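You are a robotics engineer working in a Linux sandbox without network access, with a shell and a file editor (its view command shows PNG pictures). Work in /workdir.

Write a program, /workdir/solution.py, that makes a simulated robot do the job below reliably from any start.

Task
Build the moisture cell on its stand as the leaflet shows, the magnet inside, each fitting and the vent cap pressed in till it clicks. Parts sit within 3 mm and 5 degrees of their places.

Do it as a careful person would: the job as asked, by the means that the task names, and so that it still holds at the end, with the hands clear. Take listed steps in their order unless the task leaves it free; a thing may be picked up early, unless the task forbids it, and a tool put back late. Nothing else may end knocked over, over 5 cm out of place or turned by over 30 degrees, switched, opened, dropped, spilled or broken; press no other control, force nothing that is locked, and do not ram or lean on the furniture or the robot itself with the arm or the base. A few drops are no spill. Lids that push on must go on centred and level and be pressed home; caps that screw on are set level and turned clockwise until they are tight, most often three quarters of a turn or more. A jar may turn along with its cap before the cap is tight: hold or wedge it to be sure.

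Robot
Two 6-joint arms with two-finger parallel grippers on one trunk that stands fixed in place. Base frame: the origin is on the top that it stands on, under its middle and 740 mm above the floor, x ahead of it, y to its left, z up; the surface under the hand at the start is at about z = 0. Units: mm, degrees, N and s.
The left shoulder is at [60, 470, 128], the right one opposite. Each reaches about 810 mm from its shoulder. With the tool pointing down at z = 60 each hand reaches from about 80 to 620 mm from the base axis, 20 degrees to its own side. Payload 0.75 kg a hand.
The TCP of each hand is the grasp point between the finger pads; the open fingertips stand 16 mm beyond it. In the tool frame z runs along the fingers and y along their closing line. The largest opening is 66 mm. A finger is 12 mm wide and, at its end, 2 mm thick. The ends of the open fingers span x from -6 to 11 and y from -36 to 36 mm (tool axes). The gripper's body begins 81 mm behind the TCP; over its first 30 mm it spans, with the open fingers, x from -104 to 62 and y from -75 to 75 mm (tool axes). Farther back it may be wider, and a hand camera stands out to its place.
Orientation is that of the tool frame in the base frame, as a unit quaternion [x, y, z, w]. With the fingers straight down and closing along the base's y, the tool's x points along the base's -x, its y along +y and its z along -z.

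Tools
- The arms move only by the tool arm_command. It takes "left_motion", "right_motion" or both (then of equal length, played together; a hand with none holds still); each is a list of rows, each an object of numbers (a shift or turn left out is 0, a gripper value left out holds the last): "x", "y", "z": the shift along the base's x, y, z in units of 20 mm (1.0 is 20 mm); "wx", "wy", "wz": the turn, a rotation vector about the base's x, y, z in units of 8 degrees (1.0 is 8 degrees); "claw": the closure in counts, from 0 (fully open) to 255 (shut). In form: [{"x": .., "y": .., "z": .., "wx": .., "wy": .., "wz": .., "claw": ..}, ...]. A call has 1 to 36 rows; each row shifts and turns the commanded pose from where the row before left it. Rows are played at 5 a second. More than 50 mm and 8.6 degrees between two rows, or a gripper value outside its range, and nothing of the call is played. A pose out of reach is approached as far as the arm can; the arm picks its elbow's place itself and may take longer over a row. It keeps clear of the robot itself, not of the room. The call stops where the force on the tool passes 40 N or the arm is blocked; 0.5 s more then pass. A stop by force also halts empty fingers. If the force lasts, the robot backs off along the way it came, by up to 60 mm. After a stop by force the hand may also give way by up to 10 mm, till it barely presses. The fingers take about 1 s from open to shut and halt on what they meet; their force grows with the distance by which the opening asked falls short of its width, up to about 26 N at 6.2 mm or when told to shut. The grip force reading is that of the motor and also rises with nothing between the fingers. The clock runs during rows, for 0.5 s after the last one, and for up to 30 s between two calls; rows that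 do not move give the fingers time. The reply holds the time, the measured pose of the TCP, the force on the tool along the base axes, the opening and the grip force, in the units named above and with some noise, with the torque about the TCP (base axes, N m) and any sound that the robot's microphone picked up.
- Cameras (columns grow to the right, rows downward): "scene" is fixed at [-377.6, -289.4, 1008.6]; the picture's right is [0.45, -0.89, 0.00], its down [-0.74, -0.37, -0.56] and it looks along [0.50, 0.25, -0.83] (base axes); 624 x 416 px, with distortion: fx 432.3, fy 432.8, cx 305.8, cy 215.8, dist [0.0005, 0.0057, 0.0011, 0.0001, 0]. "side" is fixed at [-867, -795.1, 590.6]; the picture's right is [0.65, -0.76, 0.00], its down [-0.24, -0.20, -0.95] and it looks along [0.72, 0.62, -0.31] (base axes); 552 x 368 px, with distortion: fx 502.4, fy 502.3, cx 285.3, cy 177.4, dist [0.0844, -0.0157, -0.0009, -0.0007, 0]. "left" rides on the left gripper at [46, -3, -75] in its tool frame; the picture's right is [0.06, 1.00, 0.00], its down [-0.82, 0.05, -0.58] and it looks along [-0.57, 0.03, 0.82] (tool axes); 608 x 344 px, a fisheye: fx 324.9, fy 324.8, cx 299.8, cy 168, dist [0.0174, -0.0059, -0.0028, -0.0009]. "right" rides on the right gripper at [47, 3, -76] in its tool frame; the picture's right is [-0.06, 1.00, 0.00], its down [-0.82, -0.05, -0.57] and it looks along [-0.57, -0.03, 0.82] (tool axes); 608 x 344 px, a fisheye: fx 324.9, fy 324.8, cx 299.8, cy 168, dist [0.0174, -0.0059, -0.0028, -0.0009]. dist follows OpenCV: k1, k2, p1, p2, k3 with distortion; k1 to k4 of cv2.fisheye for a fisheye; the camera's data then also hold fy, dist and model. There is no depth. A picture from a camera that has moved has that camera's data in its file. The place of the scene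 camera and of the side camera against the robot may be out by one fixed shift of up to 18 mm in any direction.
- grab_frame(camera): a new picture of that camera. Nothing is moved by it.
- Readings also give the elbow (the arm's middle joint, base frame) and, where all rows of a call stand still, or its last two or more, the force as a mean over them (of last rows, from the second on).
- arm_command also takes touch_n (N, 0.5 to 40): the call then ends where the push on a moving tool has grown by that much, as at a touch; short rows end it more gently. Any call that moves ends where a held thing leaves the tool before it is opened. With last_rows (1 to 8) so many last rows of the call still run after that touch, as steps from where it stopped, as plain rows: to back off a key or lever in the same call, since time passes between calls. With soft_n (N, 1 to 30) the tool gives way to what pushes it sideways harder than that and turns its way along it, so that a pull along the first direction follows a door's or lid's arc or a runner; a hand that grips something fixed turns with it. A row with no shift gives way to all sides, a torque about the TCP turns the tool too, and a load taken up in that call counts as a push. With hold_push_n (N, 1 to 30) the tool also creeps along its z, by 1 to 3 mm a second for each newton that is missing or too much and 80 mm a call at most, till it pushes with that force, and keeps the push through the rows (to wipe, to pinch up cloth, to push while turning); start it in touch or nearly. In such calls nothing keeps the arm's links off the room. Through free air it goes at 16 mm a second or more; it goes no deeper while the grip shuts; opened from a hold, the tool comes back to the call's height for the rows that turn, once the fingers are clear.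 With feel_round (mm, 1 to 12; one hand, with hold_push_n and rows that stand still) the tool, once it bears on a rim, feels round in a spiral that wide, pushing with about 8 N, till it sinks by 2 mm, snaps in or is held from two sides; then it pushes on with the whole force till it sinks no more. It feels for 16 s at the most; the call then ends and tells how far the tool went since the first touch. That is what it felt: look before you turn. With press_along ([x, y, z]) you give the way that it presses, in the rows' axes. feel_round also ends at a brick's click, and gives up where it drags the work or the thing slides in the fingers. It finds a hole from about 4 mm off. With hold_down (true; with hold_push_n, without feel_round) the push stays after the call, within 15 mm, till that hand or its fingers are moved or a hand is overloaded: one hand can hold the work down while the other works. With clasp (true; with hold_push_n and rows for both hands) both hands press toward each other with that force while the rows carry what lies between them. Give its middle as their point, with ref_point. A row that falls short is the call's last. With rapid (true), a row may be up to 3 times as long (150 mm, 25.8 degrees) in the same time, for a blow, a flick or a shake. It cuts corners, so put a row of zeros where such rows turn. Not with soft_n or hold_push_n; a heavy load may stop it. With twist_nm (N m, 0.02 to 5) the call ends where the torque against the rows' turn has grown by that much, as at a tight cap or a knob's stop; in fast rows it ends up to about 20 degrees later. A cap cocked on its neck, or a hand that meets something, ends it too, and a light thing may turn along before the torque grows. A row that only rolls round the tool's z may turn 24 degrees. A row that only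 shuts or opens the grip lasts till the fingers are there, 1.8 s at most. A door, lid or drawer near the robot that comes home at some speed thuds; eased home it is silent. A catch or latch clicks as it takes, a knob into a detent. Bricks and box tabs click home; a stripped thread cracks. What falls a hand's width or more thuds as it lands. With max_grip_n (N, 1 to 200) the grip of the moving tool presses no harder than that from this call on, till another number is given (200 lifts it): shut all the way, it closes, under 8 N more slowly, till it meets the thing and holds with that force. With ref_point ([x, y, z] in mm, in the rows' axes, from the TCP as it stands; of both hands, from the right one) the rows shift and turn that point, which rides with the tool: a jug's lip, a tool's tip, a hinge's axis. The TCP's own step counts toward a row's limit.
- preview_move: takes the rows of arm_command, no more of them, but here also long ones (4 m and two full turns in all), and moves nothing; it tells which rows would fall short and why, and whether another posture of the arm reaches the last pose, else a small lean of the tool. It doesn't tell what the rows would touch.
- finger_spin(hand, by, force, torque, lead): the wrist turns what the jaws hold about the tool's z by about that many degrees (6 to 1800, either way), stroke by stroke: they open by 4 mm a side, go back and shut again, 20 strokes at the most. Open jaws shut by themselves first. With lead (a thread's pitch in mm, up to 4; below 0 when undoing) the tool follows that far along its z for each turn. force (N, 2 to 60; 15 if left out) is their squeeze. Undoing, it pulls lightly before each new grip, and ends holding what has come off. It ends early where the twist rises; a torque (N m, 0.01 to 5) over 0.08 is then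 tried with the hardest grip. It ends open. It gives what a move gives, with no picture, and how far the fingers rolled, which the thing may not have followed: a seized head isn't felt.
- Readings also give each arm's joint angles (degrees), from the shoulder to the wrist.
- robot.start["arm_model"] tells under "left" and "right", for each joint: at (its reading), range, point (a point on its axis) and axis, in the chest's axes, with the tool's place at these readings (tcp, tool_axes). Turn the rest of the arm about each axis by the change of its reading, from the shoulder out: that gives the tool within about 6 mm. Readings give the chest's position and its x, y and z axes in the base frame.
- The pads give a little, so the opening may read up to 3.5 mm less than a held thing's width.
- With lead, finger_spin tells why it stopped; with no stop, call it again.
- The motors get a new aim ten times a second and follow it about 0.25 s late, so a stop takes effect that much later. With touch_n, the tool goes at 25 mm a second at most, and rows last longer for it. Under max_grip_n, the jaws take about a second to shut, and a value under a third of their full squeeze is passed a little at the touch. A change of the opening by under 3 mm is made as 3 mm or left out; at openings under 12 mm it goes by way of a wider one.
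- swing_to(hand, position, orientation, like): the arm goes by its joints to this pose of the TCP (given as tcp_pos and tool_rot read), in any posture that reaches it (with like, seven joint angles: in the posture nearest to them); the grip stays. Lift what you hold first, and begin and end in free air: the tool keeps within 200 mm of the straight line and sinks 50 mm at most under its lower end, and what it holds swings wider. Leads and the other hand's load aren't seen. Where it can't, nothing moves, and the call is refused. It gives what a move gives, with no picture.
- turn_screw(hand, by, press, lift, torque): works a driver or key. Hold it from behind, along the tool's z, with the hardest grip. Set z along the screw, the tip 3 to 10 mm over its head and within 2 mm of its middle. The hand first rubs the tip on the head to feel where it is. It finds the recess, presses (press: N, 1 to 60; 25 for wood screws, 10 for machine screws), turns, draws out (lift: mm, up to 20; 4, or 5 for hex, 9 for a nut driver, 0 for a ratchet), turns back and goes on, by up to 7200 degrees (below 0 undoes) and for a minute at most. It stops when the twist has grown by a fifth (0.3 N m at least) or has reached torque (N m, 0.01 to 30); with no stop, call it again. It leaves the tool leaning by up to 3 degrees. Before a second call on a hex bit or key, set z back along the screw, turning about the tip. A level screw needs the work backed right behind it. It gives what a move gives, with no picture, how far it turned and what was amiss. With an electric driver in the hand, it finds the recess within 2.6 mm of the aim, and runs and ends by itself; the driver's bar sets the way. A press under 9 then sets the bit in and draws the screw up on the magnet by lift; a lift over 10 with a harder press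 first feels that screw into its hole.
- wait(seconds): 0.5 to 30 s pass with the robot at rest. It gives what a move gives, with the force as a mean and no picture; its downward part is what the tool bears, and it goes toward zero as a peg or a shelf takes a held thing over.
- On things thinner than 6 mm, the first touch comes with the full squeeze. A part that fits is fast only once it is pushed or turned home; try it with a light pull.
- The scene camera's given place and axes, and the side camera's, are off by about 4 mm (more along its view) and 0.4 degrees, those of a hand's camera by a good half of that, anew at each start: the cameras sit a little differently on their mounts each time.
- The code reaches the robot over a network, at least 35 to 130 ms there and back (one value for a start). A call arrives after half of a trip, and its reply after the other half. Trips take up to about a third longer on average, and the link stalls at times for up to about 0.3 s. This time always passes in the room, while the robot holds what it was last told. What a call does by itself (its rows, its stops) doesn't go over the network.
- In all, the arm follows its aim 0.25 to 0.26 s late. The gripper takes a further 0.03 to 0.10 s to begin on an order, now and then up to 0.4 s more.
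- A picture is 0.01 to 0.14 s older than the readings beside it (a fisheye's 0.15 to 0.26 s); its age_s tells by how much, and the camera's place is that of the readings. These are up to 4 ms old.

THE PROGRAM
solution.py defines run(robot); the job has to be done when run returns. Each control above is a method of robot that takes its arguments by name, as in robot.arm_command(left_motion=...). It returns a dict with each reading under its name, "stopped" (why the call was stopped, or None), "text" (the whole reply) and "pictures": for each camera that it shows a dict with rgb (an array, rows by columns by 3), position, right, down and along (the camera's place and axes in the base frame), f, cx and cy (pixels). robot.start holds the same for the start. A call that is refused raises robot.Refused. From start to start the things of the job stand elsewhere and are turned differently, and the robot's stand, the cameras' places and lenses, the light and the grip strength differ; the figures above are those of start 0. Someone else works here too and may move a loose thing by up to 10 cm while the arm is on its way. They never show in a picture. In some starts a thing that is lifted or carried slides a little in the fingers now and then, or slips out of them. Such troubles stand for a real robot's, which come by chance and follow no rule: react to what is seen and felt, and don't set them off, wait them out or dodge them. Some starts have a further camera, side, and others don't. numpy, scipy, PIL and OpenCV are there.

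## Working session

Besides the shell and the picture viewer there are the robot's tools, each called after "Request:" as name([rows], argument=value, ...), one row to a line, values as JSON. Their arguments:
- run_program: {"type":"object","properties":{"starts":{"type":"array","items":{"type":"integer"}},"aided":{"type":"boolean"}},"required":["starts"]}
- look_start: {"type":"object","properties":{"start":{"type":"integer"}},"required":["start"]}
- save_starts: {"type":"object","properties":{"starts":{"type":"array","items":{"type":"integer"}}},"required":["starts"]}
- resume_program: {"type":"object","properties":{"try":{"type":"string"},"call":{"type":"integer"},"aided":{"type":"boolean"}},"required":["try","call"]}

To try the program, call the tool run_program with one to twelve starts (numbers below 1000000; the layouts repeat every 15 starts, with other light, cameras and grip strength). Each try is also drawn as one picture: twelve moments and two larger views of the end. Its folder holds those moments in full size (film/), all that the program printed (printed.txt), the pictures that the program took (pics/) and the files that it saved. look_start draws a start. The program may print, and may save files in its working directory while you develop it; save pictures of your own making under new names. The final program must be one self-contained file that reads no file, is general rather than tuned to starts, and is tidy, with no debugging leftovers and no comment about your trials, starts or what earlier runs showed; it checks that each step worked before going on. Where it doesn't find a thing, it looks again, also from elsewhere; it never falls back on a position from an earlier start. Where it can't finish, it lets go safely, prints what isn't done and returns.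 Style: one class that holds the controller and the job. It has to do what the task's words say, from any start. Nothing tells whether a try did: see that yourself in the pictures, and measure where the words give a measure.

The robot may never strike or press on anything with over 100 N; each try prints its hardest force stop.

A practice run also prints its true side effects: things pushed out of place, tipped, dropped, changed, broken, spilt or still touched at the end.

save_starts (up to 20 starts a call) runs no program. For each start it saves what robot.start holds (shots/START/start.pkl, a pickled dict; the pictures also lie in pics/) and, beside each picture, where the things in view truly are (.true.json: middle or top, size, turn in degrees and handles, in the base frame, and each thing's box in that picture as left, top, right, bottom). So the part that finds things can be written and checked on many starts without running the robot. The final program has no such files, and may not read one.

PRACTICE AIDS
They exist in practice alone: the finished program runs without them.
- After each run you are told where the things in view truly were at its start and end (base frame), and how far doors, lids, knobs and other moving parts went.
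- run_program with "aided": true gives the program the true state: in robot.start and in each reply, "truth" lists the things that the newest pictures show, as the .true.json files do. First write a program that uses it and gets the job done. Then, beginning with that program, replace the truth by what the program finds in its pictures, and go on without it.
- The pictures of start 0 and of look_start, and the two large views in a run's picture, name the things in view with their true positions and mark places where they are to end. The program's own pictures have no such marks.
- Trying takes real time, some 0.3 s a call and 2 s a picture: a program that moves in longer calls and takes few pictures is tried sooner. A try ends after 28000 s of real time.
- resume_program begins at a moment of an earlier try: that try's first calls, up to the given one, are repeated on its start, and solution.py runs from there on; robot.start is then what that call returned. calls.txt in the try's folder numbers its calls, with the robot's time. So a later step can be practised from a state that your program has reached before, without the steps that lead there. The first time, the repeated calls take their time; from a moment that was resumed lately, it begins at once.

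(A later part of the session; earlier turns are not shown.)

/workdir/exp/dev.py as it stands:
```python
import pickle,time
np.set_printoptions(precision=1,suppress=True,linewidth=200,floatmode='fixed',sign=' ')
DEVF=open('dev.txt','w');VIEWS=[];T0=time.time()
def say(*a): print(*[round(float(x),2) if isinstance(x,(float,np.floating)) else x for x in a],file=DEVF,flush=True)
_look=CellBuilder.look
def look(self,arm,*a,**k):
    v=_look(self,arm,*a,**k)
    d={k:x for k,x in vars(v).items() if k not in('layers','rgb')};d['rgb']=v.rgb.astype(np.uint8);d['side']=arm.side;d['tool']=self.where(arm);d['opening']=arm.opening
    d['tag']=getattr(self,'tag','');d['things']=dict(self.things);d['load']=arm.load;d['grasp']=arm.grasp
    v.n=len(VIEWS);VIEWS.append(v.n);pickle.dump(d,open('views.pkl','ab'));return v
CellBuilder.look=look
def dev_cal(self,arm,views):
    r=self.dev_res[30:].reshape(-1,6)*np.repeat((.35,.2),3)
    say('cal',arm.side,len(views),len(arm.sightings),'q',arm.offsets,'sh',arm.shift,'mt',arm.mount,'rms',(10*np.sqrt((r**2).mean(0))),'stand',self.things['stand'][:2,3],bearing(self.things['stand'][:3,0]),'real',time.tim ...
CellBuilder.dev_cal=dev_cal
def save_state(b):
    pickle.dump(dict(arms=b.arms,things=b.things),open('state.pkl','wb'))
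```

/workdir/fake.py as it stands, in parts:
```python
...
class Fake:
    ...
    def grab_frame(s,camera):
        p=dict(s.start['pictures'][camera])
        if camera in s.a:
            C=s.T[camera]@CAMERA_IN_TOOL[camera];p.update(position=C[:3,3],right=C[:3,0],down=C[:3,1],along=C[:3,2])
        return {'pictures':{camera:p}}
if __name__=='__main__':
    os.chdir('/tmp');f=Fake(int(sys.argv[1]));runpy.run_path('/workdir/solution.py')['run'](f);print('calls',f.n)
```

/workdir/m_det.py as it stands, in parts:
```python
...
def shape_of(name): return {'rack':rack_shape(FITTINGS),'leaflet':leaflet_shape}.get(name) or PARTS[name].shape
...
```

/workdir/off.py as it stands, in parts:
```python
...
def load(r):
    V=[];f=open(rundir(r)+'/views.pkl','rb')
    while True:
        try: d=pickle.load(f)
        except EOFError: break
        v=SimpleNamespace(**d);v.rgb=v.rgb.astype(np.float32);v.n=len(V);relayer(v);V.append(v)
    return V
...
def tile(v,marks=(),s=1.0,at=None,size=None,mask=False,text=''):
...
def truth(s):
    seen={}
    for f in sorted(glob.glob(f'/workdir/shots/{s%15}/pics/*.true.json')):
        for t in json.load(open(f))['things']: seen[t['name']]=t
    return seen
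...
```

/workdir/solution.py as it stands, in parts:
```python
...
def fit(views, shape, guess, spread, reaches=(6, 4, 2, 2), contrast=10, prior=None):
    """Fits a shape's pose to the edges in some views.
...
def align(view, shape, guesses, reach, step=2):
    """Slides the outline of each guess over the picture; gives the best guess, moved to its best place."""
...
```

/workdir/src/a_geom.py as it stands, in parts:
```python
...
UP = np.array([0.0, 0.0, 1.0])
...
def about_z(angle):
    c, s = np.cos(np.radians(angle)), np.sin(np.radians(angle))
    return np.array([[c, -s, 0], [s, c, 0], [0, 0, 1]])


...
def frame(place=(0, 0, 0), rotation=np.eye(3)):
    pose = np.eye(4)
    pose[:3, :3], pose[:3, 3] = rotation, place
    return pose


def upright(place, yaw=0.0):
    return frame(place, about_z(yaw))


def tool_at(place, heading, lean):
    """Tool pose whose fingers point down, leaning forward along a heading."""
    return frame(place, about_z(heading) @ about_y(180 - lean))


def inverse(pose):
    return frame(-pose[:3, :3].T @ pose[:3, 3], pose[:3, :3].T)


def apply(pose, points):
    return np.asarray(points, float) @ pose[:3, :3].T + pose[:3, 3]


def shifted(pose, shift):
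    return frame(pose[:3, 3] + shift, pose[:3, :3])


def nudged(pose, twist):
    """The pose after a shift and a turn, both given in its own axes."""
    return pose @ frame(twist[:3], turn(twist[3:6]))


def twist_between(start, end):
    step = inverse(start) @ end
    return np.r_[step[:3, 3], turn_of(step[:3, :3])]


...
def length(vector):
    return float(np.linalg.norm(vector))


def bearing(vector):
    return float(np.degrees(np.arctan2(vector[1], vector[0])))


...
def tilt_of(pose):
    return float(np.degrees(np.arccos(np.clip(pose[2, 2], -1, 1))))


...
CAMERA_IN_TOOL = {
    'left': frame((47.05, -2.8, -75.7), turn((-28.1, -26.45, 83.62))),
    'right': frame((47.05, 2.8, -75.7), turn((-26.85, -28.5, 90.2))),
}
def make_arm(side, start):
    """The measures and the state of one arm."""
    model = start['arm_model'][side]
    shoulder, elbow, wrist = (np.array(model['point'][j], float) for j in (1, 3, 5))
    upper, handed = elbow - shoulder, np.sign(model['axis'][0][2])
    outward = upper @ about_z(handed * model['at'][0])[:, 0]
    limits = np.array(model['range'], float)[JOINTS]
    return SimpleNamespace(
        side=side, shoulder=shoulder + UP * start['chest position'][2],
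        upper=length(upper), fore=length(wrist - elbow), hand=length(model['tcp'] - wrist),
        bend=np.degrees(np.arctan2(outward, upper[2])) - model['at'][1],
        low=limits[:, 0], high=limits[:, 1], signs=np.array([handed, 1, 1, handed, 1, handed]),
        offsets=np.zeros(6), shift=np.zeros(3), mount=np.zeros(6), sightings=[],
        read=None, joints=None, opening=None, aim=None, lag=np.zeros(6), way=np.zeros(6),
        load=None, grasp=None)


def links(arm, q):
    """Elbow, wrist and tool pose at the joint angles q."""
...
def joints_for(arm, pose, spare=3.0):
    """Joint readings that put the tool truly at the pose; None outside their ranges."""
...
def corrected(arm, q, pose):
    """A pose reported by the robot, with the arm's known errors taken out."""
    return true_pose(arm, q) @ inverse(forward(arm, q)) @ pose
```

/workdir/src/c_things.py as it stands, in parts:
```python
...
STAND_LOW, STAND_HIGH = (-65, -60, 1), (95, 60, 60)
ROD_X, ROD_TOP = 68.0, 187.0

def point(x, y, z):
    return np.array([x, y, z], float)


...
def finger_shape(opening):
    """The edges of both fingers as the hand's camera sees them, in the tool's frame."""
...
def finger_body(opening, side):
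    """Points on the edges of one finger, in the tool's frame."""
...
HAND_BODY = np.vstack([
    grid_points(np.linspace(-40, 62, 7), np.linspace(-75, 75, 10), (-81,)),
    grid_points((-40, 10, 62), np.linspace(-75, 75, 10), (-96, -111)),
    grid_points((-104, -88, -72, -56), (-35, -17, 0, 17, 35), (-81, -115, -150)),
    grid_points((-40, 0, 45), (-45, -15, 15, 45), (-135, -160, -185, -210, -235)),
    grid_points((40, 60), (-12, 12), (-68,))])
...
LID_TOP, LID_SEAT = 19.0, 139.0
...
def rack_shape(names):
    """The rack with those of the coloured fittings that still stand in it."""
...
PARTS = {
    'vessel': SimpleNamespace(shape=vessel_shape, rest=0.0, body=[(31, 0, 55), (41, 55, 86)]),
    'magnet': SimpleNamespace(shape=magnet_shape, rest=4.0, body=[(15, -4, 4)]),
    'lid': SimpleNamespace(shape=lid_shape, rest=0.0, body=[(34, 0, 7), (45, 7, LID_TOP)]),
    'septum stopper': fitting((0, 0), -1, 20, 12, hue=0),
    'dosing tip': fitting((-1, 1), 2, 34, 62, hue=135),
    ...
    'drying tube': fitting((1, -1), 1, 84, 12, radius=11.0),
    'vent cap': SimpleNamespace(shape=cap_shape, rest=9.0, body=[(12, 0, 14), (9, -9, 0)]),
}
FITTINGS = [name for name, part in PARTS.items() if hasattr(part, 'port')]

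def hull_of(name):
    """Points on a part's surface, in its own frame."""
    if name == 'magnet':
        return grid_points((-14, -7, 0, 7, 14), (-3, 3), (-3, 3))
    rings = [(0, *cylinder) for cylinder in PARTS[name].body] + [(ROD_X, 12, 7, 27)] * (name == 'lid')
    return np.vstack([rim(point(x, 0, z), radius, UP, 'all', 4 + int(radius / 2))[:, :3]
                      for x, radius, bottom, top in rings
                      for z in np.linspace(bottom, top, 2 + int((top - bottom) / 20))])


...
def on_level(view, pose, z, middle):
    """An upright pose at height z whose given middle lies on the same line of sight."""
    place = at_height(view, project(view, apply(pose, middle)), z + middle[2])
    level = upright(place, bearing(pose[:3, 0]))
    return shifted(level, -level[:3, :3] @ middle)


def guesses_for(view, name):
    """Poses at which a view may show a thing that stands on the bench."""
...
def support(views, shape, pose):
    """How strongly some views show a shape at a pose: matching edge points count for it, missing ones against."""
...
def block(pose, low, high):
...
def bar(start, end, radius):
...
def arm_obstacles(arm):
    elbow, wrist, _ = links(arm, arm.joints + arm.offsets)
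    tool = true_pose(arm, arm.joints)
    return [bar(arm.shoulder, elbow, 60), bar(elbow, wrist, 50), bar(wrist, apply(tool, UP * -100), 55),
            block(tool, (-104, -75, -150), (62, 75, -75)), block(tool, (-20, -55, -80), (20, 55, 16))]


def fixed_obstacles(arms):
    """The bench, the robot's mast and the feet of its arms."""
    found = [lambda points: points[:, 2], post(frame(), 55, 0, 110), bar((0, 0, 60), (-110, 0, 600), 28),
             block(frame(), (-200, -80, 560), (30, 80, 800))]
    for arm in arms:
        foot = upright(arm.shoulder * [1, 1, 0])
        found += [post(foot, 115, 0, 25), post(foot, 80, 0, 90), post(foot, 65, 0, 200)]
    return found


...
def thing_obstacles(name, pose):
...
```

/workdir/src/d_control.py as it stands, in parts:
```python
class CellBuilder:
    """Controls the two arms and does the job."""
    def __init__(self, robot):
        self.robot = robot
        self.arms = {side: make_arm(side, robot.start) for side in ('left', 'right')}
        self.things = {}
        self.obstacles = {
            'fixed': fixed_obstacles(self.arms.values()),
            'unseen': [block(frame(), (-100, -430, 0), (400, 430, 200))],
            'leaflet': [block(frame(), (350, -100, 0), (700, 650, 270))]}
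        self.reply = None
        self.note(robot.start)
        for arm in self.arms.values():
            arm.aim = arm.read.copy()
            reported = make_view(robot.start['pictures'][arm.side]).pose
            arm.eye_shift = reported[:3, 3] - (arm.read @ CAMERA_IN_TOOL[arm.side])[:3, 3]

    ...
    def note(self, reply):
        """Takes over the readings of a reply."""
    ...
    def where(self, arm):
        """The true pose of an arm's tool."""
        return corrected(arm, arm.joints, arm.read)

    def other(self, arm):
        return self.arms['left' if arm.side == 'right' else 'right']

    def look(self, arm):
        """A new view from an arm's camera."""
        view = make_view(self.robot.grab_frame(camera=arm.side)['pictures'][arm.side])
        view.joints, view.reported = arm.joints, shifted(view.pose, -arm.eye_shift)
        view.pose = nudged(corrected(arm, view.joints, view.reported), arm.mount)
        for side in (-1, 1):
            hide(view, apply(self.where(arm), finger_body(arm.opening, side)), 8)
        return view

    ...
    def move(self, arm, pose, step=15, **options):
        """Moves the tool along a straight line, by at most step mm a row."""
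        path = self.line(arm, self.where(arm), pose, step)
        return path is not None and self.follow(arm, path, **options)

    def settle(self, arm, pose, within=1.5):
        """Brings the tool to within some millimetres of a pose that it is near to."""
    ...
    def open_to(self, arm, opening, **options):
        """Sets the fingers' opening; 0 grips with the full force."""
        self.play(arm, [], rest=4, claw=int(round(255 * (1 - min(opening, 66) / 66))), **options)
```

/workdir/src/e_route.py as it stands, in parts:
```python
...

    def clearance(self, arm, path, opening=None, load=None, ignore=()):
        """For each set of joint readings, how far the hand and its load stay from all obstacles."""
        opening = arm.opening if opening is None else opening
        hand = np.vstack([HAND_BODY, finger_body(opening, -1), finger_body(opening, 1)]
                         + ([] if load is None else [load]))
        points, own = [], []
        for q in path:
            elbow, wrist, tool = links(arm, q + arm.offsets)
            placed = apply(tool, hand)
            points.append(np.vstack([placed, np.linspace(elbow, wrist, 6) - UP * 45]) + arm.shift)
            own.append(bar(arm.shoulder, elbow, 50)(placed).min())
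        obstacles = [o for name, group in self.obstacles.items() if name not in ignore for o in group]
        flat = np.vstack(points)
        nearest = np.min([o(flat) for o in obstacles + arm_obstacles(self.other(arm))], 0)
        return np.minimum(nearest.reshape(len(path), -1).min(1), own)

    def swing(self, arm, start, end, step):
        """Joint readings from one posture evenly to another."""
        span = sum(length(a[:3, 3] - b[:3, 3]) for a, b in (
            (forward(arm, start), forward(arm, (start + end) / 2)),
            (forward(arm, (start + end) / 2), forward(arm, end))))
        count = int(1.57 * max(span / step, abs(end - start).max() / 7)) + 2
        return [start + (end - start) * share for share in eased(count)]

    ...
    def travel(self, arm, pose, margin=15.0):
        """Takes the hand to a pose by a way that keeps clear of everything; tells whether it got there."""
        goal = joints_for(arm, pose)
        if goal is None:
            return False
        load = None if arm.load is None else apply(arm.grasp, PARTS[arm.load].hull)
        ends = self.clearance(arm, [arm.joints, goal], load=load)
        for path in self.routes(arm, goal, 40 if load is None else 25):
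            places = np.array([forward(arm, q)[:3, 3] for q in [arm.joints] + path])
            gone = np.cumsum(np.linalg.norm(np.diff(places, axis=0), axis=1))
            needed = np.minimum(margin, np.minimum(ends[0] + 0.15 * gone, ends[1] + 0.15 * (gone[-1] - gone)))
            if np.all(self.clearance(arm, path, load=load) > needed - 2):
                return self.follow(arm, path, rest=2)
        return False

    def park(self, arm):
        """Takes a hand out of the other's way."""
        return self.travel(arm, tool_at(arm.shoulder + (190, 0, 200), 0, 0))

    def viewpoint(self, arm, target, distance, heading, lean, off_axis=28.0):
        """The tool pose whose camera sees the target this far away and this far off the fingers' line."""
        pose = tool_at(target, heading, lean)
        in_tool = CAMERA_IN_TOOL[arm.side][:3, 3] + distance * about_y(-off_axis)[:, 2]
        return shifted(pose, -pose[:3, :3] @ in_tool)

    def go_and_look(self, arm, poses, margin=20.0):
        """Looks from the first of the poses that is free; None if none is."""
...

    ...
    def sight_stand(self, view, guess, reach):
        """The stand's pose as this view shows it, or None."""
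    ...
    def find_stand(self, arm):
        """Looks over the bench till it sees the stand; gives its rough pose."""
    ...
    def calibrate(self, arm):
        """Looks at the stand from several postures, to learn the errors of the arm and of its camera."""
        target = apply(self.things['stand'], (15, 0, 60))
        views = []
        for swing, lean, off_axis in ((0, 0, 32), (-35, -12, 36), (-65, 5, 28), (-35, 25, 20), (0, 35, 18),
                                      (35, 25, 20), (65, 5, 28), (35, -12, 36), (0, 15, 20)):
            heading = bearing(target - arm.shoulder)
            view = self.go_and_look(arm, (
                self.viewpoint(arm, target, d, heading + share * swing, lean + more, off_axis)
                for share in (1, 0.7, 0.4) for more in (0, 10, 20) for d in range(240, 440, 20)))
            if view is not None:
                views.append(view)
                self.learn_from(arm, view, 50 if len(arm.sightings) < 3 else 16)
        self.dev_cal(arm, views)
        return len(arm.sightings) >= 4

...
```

View /workdir/v/m.png

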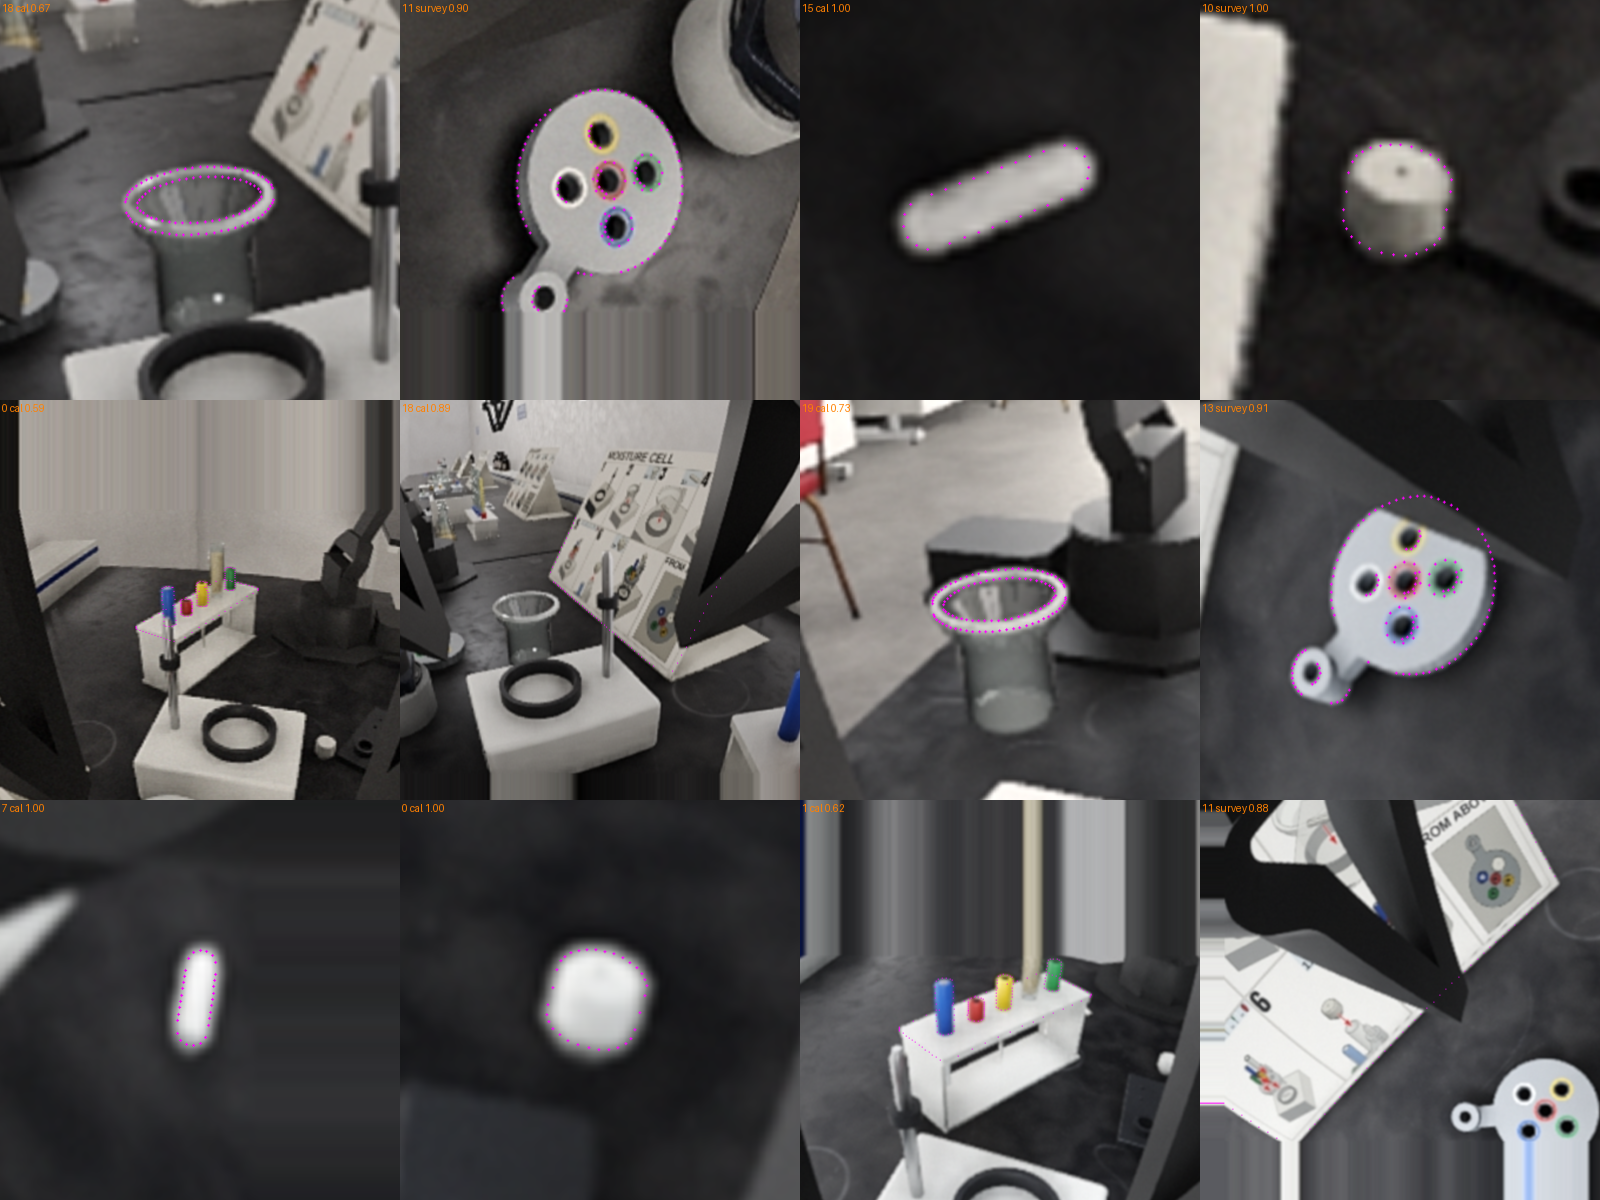

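```bash
cd /workdir; python3 - <<'E'
p='src/d_control.py';s=open(p).read()
a=s.index("        self.obstacles = {");b=s.index("        self.reply = None")
s=s[:a]+"        self.views = []\n        self.done = []\n"+s[b:]
open(p,'w').write(s)
p='src/a_geom.py';s=open(p).read()
s=s.replace("sightings=[],","sightings=[], fingertips=None,")
open(p,'w').write(s)
p='src/c_things.py';s=open(p).read()
s=s.replace('''"""The bench, the robot's mast and the feet of its arms."""
    found = [lambda points: points[:, 2], post''','''"""The robot's mast and the feet of its arms."""
    found = [post''')
s=s.replace("def hull_of(name):",'''def shape_of(name, racked=FITTINGS):
    return {'rack': rack_shape(racked), 'leaflet': leaflet_shape}.get(name) or PARTS[name].shape


def hull_of(name):''')
s+='''# ---------------------------------------------------------------- grips

PAD_X = 3.0


def pinch(place, heading, lean, depth):
    """The tool pose whose pads meet at a place, depth mm beyond the TCP."""
    return nudged(tool_at(place, heading, lean), (-PAD_X, 0, -depth, 0, 0, 0))


def tip_drop(lean, depth):
    """How far the fingers' lowest corner lies under the place where their pads meet."""
    return 6 * abs(np.sin(np.radians(lean))) + (16 - depth) * np.cos(np.radians(lean))


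def grips_of(name):
    """Ways to hold a part: the tool's pose in its frame, the width held, the opening to come with, a cost."""
    def grip(tool, width, opening, cost):
        return SimpleNamespace(tool=tool, width=width, opening=opening, cost=cost)

    if name == 'vessel':
        return [grip(pinch((0, side * 38.2, 84), 0, lean, 10), 5.7, 30, abs(lean) / 8)
                for lean in (0, 12, 24, 36) for side in (-1, 1)]
    if name == 'lid':
        return [grip(pinch((ROD_X, 0, 20.5 + tip_drop(lean, 13)), heading, lean, 13), 24, 40, abs(lean) / 5)
                for lean in (0, 10, 18, 26, 34, -12, -26) for heading in (-90, 90)]
    if name == 'magnet':
        return [grip(pinch((0, 0, tip_drop(lean, 14) - 3), heading, lean, 14), width, width + 16, cost + abs(lean) / 5)
                for lean in (0, 12, 24, 34, -12) for heading, width, cost in ((0, 8, 0), (90, 30, 12))]
    if name == 'vent cap':
        return [grip(pinch((0, 0, 9), 0, lean, 11), 24, 40, abs(lean - 15) / 8) for lean in (0, 15, 28, 38, 48)]
    part = PARTS[name]
    return [grip(pinch((0, 0, max(part.head - 11, 14)), 0, lean, 9), 2 * part.radius, 2 * part.radius + 13,
                 abs(lean - 15) / 8) for lean in (0, 15, 28, 38, 48)]


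def yaws_of(name):
    """The turns about its upright axis that leave a part as it is."""
    return {'lid': (0,), 'magnet': (0, 180)}.get(name, range(0, 360, 10))


def backed(pose, distance):
    """A tool pose drawn back along the fingers."""
    return nudged(pose, (0, 0, -distance, 0, 0, 0))


'''
open(p,'w').write(s)
p='src/e_route.py';s=open(p).read()
a=s.index("    def clearance(");b=s.index("    def swing(")
s=s[:a]+'''    def obstacles(self, arm):
        """What an arm has to keep clear of, by name; what has not been seen yet is allowed for broadly."""
        found = {name: thing_obstacles(name, pose) for name, pose in self.things.items() if name != arm.load}
        found['bench'] = [lambda points: points[:, 2]]
        found['robot'] = fixed_obstacles(self.arms.values())
        found['other arm'] = arm_obstacles(self.other(arm))
        found.setdefault('rack', [block(frame(), (-100, -430, 0), (400, 430, 200))])
        found.setdefault('leaflet', [block(frame(), (350, -100, 0), (700, 650, 270))])
        return found

    def clearance(self, arm, path, opening=None, load=None, ignore=(), under=()):
        """For each set of joint readings, how far the hand and its load stay from all obstacles.

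        The fingers may come close to the tops of the things named in under.
        """
        opening = arm.opening if opening is None else opening
        hand = np.vstack([HAND_BODY, finger_body(opening, -1), finger_body(opening, 1)]
                         + ([] if load is None else [load]))
        points, own = [], []
        for q in path:
            elbow, wrist, tool = links(arm, q + arm.offsets)
            placed = apply(tool, hand)
            points.append(np.vstack([placed, np.linspace(elbow, wrist, 6) - UP * 45]) + arm.shift)
            own.append(bar(arm.shoulder, elbow, 50)(placed).min())
        flat = np.vstack(points)
        nearest = np.min([obstacle(flat + UP * 12 * (name in under))
                          for name, group in self.obstacles(arm).items() if name not in ignore
                          for obstacle in group], 0)
        return np.minimum(nearest.reshape(len(path), -1).min(1), own)

'''+s[b:]
s=s.replace("apply(arm.grasp, PARTS[arm.load].hull)","apply(arm.grasp, hull_of(arm.load))")
a=s.index("        self.dev_cal(arm, views)")
s=s[:a]+'''        if len(arm.sightings) < 4:
            return False
        self.learn_fingers(arm, views)
        self.views += views
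        self.dev_cal(arm, views)
        return True

    def learn_from(self, arm, view, reach):
        """Adds a view of the stand to an arm's sightings."""
        seen = self.sight_stand(view, self.things['stand'], reach)
        if seen is not None:
            arm.sightings.append((view.joints, view.reported, inverse(view.pose) @ nudged(seen, STAND_MIDDLE)))
            self.fit_errors()

    def learn_fingers(self, arm, views):
        """Finds the fingertips in the mean of an arm's pictures, in which all else is blurred."""
        mean = SimpleNamespace(**vars(views[0]))
        mean.layers, mean.free = np.mean([v.layers for v in views], 0), np.ones_like(mean.free)
        mean.pose = nudged(CAMERA_IN_TOOL[arm.side], arm.mount)
        shape = finger_shape(arm.opening)
        guess = align(mean, shape, [frame(mean.pose[:3, 2] * d) for d in (-4, -2, 0, 2, 4)], 14, 1)
        found = fit([mean], shape, frame(guess[:3, 3]), (5, 5, 5, 0, 0, 0), (4, 3, 2, 2), 1.5, frame())
        self.dev_fing = (found.pose[:3, 3], found.match)
        if found.match > 0.55 and length(found.pose[:3, 3]) < 6:
            arm.fingertips = apply(inverse(mean.pose) @ found.pose, UP * 16)
            self.fit_errors()

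    def fit_errors(self):
        """Fits the stand's place and both arms' joint offsets, base shifts and camera mounts to all sightings."""
        arms = list(self.arms.values())
        spread = np.tile(np.r_[1.5, 1, 1, 3, 3, 3, 3, 3, 3, 2.5, 2.5, 4.5, 0.3, 0.3, 0.3], 2)

        def misses(x):
            self.things['stand'] = upright((x[0], x[1], 0), x[2])
            middle = nudged(self.things['stand'], STAND_MIDDLE)
            found = [x[3:] / spread]
            for arm, errors in zip(arms, x[3:].reshape(2, 15)):
                arm.offsets, arm.shift, arm.mount = errors[:6], errors[6:9], errors[9:]
                found += [twist_between(middle, nudged(corrected(arm, q, reported), arm.mount) @ relative)
                          / np.repeat((0.4, 0.2), 3) for q, reported, relative in arm.sightings]
            for arm in arms:
                if arm.fingertips is not None:
                    camera = nudged(CAMERA_IN_TOOL[arm.side], arm.mount)
                    found.append((apply(camera, arm.fingertips) - UP * 16) / (0.3, 0.2, 0.5))
            return np.concatenate(found)

        stand = self.things['stand']
        start = np.r_[stand[:2, 3], bearing(stand[:3, 0]),
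                      np.ravel([np.r_[arm.offsets, arm.shift, arm.mount] for arm in arms])]
        self.dev_res = misses(least_squares(misses, start, loss='soft_l1', f_scale=2, max_nfev=6, x_scale='jac').x)

'''
open(p,'w').write(s)
p='src/c_things.py';s=open(p).read()
s=s.replace("ROD_X, ROD_TOP =","STAND_MIDDLE = (15, 0, 50, 0, 0, 0)\nROD_X, ROD_TOP =")
open(p,'w').write(s)
p='exp/dev.py';s=open(p).read()
s=s.replace("r=self.dev_res[30:].reshape(-1,6)*np.repeat((.35,.2),3)","r=self.dev_res[30:30+6*sum(len(a.sightings) for a in self.arms.values())].reshape(-1,6)*np.repeat((.4,.2),3)")
s=s.replace(",'real',",",'fing',*self.dev_fing,'real',")
s+='''
class Counted:
    def __init__(s,r,n=0): s.r=r;s.n=n;s.start=r.start;s.Refused=r.Refused;s.truth={}
    def __getattr__(s,k):
        def call(**kw):
            s.n+=1;rep=getattr(s.r,k)(**kw)
            if k=='grab_frame':
                for t in rep.get('truth') or []: s.truth[t['name']]=t
            ex={a:b for a,b in rep.items() if a not in('text','pictures','truth','chest position','chest axes') and not a.startswith(('left_','right_','time_s')) and b is not None}
            if ex: say('   call',s.n,{a:b for a,b in kw.items() if 'motion' not in a},ex)
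            open('texts.txt','a').write(f'--- {s.n} {k}\\n'+rep.get('text','')+'\\n')
            return rep
        return call
def checkpoint(b,name):
    b.note(b.robot.wait(seconds=.5))
    pickle.dump(dict(n=b.robot.n,d={k:v for k,v in vars(b).items() if k not in('robot','views')}),open(f'ck_{name}.pkl','wb'));say('== checkpoint',name,b.robot.n,'t',b.reply['time_s'],'real',time.time()-T0)
def restore(robot,run,name):
    import glob
    c=pickle.load(open(glob.glob(f'/workdir/runs/{run}*/ck_{name}.pkl')[0],'rb'));b=CellBuilder.__new__(CellBuilder);vars(b).update(c['d']);b.robot=Counted(robot,c['n']);b.views=[];return b
TN={'vessel':'titration vessel','lid':'cell lid','magnet':'stirring magnet','rack':'fitting holder'}
def tell(b,*names,cam='scene'):
    b.robot.truth={}
    for c in (cam,'left','right'):
        if all(TN.get(n,n) in b.robot.truth for n in names): break
        b.robot.grab_frame(camera=c)
    for n in names:
        t=b.robot.truth.get(TN.get(n,n));say('   truth',n,t and (t['centre'],'yaw',t['yaw'],'tilt',t['tilt']))
def feel(b,a,tag=''):
    r=b.reply;say('  ',tag,'tcp',b.where(a)[:3,3],'F',np.array(r[a.side+'_ft_force']),'M',10*np.array(r[a.side+'_wrist_torque']),'op',a.opening,'grip',r[a.side+'_grasp_force'])
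def pose_str(T): return f"{T[:3,3]} yaw {bearing(T[:3,0]):.1f} tilt {np.degrees(T[:2,2])}"
'''
open(p,'w').write(s)
E
cat > src/f_find.py <<'E'
    # ------------------------------------------------------------ finding things

    def racked(self):
        return [name for name in FITTINGS if name in self.in_rack]

    def put(self, name, pose):
        """Notes where a thing is; the fittings in the rack go with the rack."""
        self.things[name] = pose
        if name == 'rack':
            for fitting_name in self.in_rack:
                self.things[fitting_name] = pose @ frame(PARTS[fitting_name].slot)

    def look_down(self, arm, target, distances=(360, 400, 440)):
        """A view of a place from above."""
        heading = bearing(target - arm.shoulder)
        return self.go_and_look(arm, (self.viewpoint(arm, target, d, heading + swing, lean, 22)
                                      for lean in (-8, 8, 22) for swing in (0, 30, -30, 60, -60) for d in distances))

    def candidates(self, views, name):
        """The poses at which some views show a thing, the best supported first."""
        shape, found = shape_of(name, self.in_rack), []
        for view in views:
            for guess in guesses_for(view, name):
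                if all(length(guess[:3, 3] - pose[:3, 3]) > 5
                       or (name == 'lid' and guess[:3, 0] @ pose[:3, 0] < 0.98) for _, pose in found):
                    seen = fit([view], shape, guess, (8, 8, 0.5, 0, 0, 10), (6, 3, 2))
                    if seen.match > 0.5 and seen.sight > 0.3:
                        found.append((support(views, shape, seen.pose), seen.pose))
        return sorted(found, key=lambda candidate: -candidate[0])

    def survey(self):
        """Calibrates both arms and finds the things on the bench."""
        left, right = self.arms['left'], self.arms['right']
        self.things['stand'] = self.find_stand(left)
        for arm, places in ((left, ((100, 150), (260, 200), (230, 400), (40, 300))),
                            (right, ((60, -130), (280, -80), (280, -300), (60, -290)))):
            self.calibrate(arm)
            self.views += filter(None, [self.look_down(arm, point(x, y, 0)) for x, y in places])
            self.park(arm)
        for view in self.views:
            view.pose = nudged(corrected(view.arm, view.joints, view.reported), view.arm.mount)
        for name in ('rack', 'leaflet', 'vessel', 'lid', 'magnet', 'vent cap'):
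            views = [v for v in self.views if name != 'leaflet' or v.arm is left]
            found = self.candidates(views, name)
            say(name, [(round(s, 1), p[:3, 3].round().tolist()) for s, p in found[:3]])
            self.put(name, found[0][1])

E
cat > src/g_handle.py <<'E'
    # ------------------------------------------------------------ planning a move of a part

    def seat_of(self, name):
        """The pose at which a part belongs."""
        stand = self.things['stand']
        if name == 'vessel':
            return shifted(stand, UP * 60)
        if name == 'magnet':
            return shifted(stand, UP * 115)
        if name == 'lid':
            return shifted(stand, UP * LID_SEAT)
        if name == 'vent cap':
            return self.things['drying tube'] @ frame(UP * PARTS['drying tube'].head)
        return self.things['lid'] @ frame(PARTS[name].port)

    def rise_of(self, name):
        """How far a part has to be raised from its seat to be free of it."""
        return {'vessel': 24, 'magnet': 50, 'lid': 50, 'vent cap': 20}.get(name) or PARTS[name].below + 12

    def rating(self, arm, poses, opening, ignore, under):
        """How well an arm can take some tool poses in a row; None if it cannot."""
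        path = [joints_for(arm, pose, 6) for pose in poses]
        if any(q is None for q in path) or np.ptp(path, axis=0).max() > 90:
            return None
        room = self.clearance(arm, path, opening, ignore=ignore + ['other arm'], under=under).min()
        strain = np.max([abs(q[3]) / 40 + abs(q[5]) / 90 + max(45 - q[2], 0) / 5 + max(30 - q[4], 0) / 5 for q in path])
        return min(room, 6) * 3 + min(room, 25) * 0.5 - strain if room > 1 else None

    def best_tool(self, arm, name, pose, grip, yaws, placing):
        """The best tool pose for a grip of a part at a pose, with its rating."""
        best = (-np.inf, None)
        for yaw in yaws:
            tool = pose @ upright((0, 0, 0), yaw) @ grip.tool
            poses = [backed(tool, 55), backed(tool, 25), tool,
                     shifted(tool, UP * self.rise_of(name) / 2), shifted(tool, UP * self.rise_of(name))]
            opening = grip.width + 8 if placing else grip.opening
            ignore = [name] + ['vessel'] * (placing and name in ('magnet', 'lid'))
            under = ['bench', 'rack', 'lid', 'drying tube'][:4 if name == 'vent cap' else 3]
            if placing and name == 'lid':
                ignore.append('stand')
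            rating = self.rating(arm, poses, opening, ignore, under)
            if rating is not None and rating > best[0]:
                best = (rating, tool)
        return best

    def plan(self, name):
        """Chooses the arm and the grip with which a part can be both taken and put in its seat."""
        best = None
        for arm in self.arms.values():
            for grip in grips_of(name):
                take, tool = self.best_tool(arm, name, self.things[name], grip, yaws_of(name), False)
                if tool is not None:
                    yaws = (0,) if name == 'lid' else range(0, 360, 10)
                    rating = take + self.best_tool(arm, name, self.seat_of(name), grip, yaws, True)[0] - grip.cost
                    if rating > (-np.inf if best is None else best.rating):
                        best = SimpleNamespace(rating=rating, arm=arm, grip=grip, tool=tool)
        return best

    # ------------------------------------------------------------ taking a part

    def look_again(self, view, name):
        """Where a close view shows a part that should stand at its known place; None if it is not there."""
        thing = 'rack' if name in self.in_rack else name
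        shape, pose = shape_of(thing, self.in_rack), self.things[thing]
        guess = on_level(view, align(view, shape, [pose], 14), pose[2, 3], UP * 0)
        seen = fit([view], shape, guess, (6, 6, 1.5, 0.3, 0.3, 5))
        say('  again', name, seen.pose[:3, 3] - pose[:3, 3], 'match', seen.match, 'sight', seen.sight, 'view', view.n)
        if seen.match < 0.45 or seen.sight < 0.25:
            return None
        self.put(thing, seen.pose)
        return self.things[name]

    def take(self, name, plan):
        arm, grip = plan.arm, plan.grip
        in_part = inverse(self.things[name]) @ plan.tool
        self.open_to(arm, grip.opening)
        if not self.travel(arm, backed(plan.tool, 55)):
            return False
        pose = self.look_again(self.look(arm), name)
        if pose is None:
            return False
        tool = pose @ in_part
        self.move(arm, backed(tool, 14), 10)
        self.settle(arm, backed(tool, 14), 1.2)
        self.move(arm, tool, 5)
        self.settle(arm, tool, 1.0)
        before = self.where(arm)
        self.open_to(arm, 0)
        say('  grip miss', twist_between(tool, before), 'moved', twist_between(before, self.where(arm)), 'op', arm.opening)
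        arm.load, arm.grasp, arm.grip = name, inverse(before) @ pose, grip
        arm.grasp[1, 3] = inverse(grip.tool)[1, 3]
        if name in self.in_rack:
            self.in_rack.remove(name)
        self.move(arm, shifted(before, UP * self.rise_of(name)), 6)
        return True

E
sed -i 's/        self.done = \[\]/        self.done = []\n        self.in_rack = list(FITTINGS)/; s/        view.joints, view.reported = arm.joints, shifted/        view.arm, view.joints, view.reported = arm, arm.joints, shifted/' src/d_control.py
sed -i "s/if k not in('layers','rgb')}/if k not in('layers','rgb','arm')}/" exp/dev.py
cat > exp/e4.py <<'E'
def run(robot):
    b=CellBuilder(Counted(robot));L,R=b.arms['left'],b.arms['right']
    b.tag='cal';b.survey();save_state(b);checkpoint(b,'survey')
    b.tag='vessel';t=time.time();plan=b.plan('vessel');a=plan.arm
    say('plan',a.side,plan.rating,joints_for(a,plan.tool),'lean',180-tilt_of(plan.tool),time.time()-t)
    say(b.take('vessel',plan));feel(b,a,'lifted');tell(b,'vessel');v=b.look(a)
    P=b.where(a)@a.grasp;f=fit([v],vessel_shape,P,(2,2,2,8,8,0),(10,6,3,2));say('inhand',pose_str(P),pose_str(f.pose),f.match,f.sight)
    checkpoint(b,'lifted')
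    b.move(a,shifted(b.where(a),UP*60));b.robot.wait(seconds=5);tell(b,'vessel');v=b.look(a)
    P=b.where(a)@a.grasp;f=fit([v],vessel_shape,P,(2,2,2,8,8,0),(10,6,3,2));say('inhand',pose_str(P),pose_str(f.pose),f.match,f.sight)
E
python3 build.py dev e4; python3 - <<'E'
import os;os.chdir('/tmp')
import sys,time;sys.path.insert(0,'/workdir')
from fake import *
from off import truth
import runpy
g=runpy.run_path('/workdir/solution.py')
open('/workdir/m_plan.py','w').write('''from fake import *
from off import truth
import time
def setup(s):
    b=CellBuilder(Fake(s));tr=truth(s);c=lambda n:np.array(tr[n]['centre'])*[1,1,0]
    b.things['stand']=upright((155,{4:-100}.get(s,100 if s in(5,7,8,9,10,12,14) else 0),0))
    b.put('rack',upright(c('fitting holder'),tr['fitting holder']['yaw']))
    y=tr['leaflet']['yaw']+90;b.put('leaflet',upright(c('leaflet')-96*about_z(y)[:,0],y))
    b.put('vessel',upright(c('titration vessel')))
    y=tr['cell lid']['yaw']+90;b.put('lid',upright(c('cell lid')-17.5*about_z(y)[:,0],y))
    b.put('magnet',upright(tr['stirring magnet']['centre'],tr['stirring magnet']['yaw']))
    b.put('vent cap',upright(c('vent cap')+UP*9))
    return b
if __name__=='__main__':
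  for s in map(int,sys.argv[1:]):
    b=setup(s);o=[];t=time.time()
    for n in PARTS:
        p=b.plan(n)
        o.append(f"{n[:4]}:"+('NONE' if p is None else f"{p.arm.side[0]} {p.rating:.0f} l{np.degrees(np.arcsin(-p.tool[2,0])):.0f} h{bearing(p.tool[:3,1])-90:.0f}"+(' end' if p.grip.width==30 else '')))
        b.things[n]=b.seat_of(n)
        if n=='magnet': del b.things[n]
        if n in b.in_rack: b.in_rack.remove(n)
    print(s,' | '.join(o),'%.0fs'%(time.time()-t))
''')
E
cd /workdir; python3 m_plan.py 0 1 2 3 4 5 6 7 & python3 m_plan.py 8 9 10 11 12 13 14; wait
```

```text
8 vess:l 61 l0 h-80 | magn:l 52 l0 h-56 | lid:l 51 l0 h-164 | sept:r 45 l15 h-261 | dosi:r 44 l38 h69 | plat:l 51 l38 h-71 | drai:r 44 l28 h-101 | dryi:r 59 l28 h59 | vent:l 50 l15 h-230 11s
9 vess:l 61 l0 h-70 | magn:l 52 l12 h-72 | lid:l 60 l0 h-168 | sept:r 46 l15 h-93 | dosi:r 43 l38 h87 | plat:l 51 l38 h-73 | drai:r 47 l28 h-93 | dryi:r 59 l28 h47 | vent:r 51 l28 h-20 11s
10 vess:l 61 l0 h-70 | magn:r 49 l12 h-16 | lid:l 55 l0 h3 | sept:l 50 l15 h-93 | dosi:r 44 l38 h87 | plat:l 55 l15 h-83 | drai:l 46 l28 h-93 | dryi:r 59 l28 h77 | vent:l 55 l15 h-100 12s
11 vess:l 61 l0 h-80 | magn:r 43 l-12 h-10 | lid:l 56 l0 h-5 | sept:r 51 l0 h-114 | dosi:r 49 l15 h66 | plat:r 54 l15 h46 | drai:r 48 l15 h-114 | dryi:r 61 l15 h36 | vent:r 44 l28 h-250 12s
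12 vess:l 61 l0 h-60 | magn:r 50 l12 h69 | lid:l 61 l0 h-97 | sept:r 46 l15 h-51 | dosi:r 43 l38 h-231 | plat:l 51 l38 h-71 | drai:r 47 l28 h-51 | dryi:r 59 l28 h49 | vent:r 51 l28 h-110 10s
13 vess:l 61 l0 h-70 | magn:r 35 l12 h89 end | lid:l 60 l0 h-90 | sept:r 51 l0 h-103 | dosi:r 49 l15 h77 | plat:r 54 l15 h47 | drai:r 48 l15 h-103 | dryi:r 61 l15 h37 | vent:r 34 l28 h-250 12s
14 vess:l 61 l0 h-110 | magn:l 50 l24 h-42 | lid:l 61 l0 h-6 | sept:l 50 l15 h-101 | dosi:r 44 l38 h79 | plat:l 55 l15 h-71 | drai:r 45 l28 h-91 | dryi:r 59 l28 h69 | vent:l 45 l38 h-100 12s
0 vess:l 61 l0 h-140 | magn:r 53 l0 h82 | lid:l 59 l0 h-36 | sept:r 51 l0 h-89 | dosi:r 49 l15 h-269 | plat:r 54 l15 h71 | drai:r 48 l15 h-89 | dryi:r 61 l15 h61 | vent:r 54 l15 h-180 13s
1 vess:l 61 l0 h-80 | magn:r 54 l0 h-269 | lid:l 59 l0 h-181 | sept:r 51 l0 h-98 | dosi:r 50 l15 h82 | plat:r 54 l15 h72 | drai:r 48 l15 h-98 | dryi:r 61 l15 h62 | vent:r 54 l15 h-200 13s
2 vess:l 61 l0 h-90 | magn:r 59 l0 h-174 | lid:l 60 l0 h-100 | sept:r 52 l0 h-59 | dosi:r 48 l15 h-239 | plat:r 54 l15 h71 | drai:r 48 l15 h-59 | dryi:r 61 l15 h41 | vent:r 54 l15 h30 13s
3 vess:l 61 l0 h-80 | magn:r 48 l12 h28 | lid:l 59 l0 h-171 | sept:r 51 l0 h-90 | dosi:r 46 l15 h-250 | plat:r 54 l15 h60 | drai:r 48 l15 h-90 | dryi:r 61 l15 h50 | vent:r 54 l15 h-180 12s
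4 vess:r 61 l0 h90 | magn:r 48 l24 h-217 | lid:l 53 l26 h-3 | sept:r 51 l0 h-111 | dosi:r 47 l15 h79 | plat:r 55 l15 h39 | drai:r 48 l15 h-111 | dryi:r 61 l15 h29 | vent:r 49 l38 h10 14s
5 vess:l 61 l0 h-120 | magn:r 49 l-12 h-229 | lid:l 61 l0 h-42 | sept:l 46 l15 h-119 | dosi:r 44 l38 h61 | plat:l 53 l28 h-69 | drai:r 44 l28 h-99 | dryi:r 59 l28 h61 | vent:r 51 l28 h-60 12s
6 vess:l 61 l0 h-80 | magn:r 53 l0 h68 | lid:l 60 l0 h-90 | sept:r 52 l0 h-56 | dosi:r 49 l15 h-236 | plat:r 54 l15 h64 | drai:r 48 l15 h-56 | dryi:r 61 l15 h44 | vent:r 55 l15 h-260 12s
7 vess:l 61 l0 h-110 | magn:r 50 l12 h81 | lid:l 60 l0 h-61 | sept:l 49 l15 h-122 | dosi:r 44 l38 h58 | plat:l 55 l15 h-72 | drai:l 46 l28 h-122 | dryi:l 59 l28 h-82 | vent:r 51 l28 h-150 12s
```

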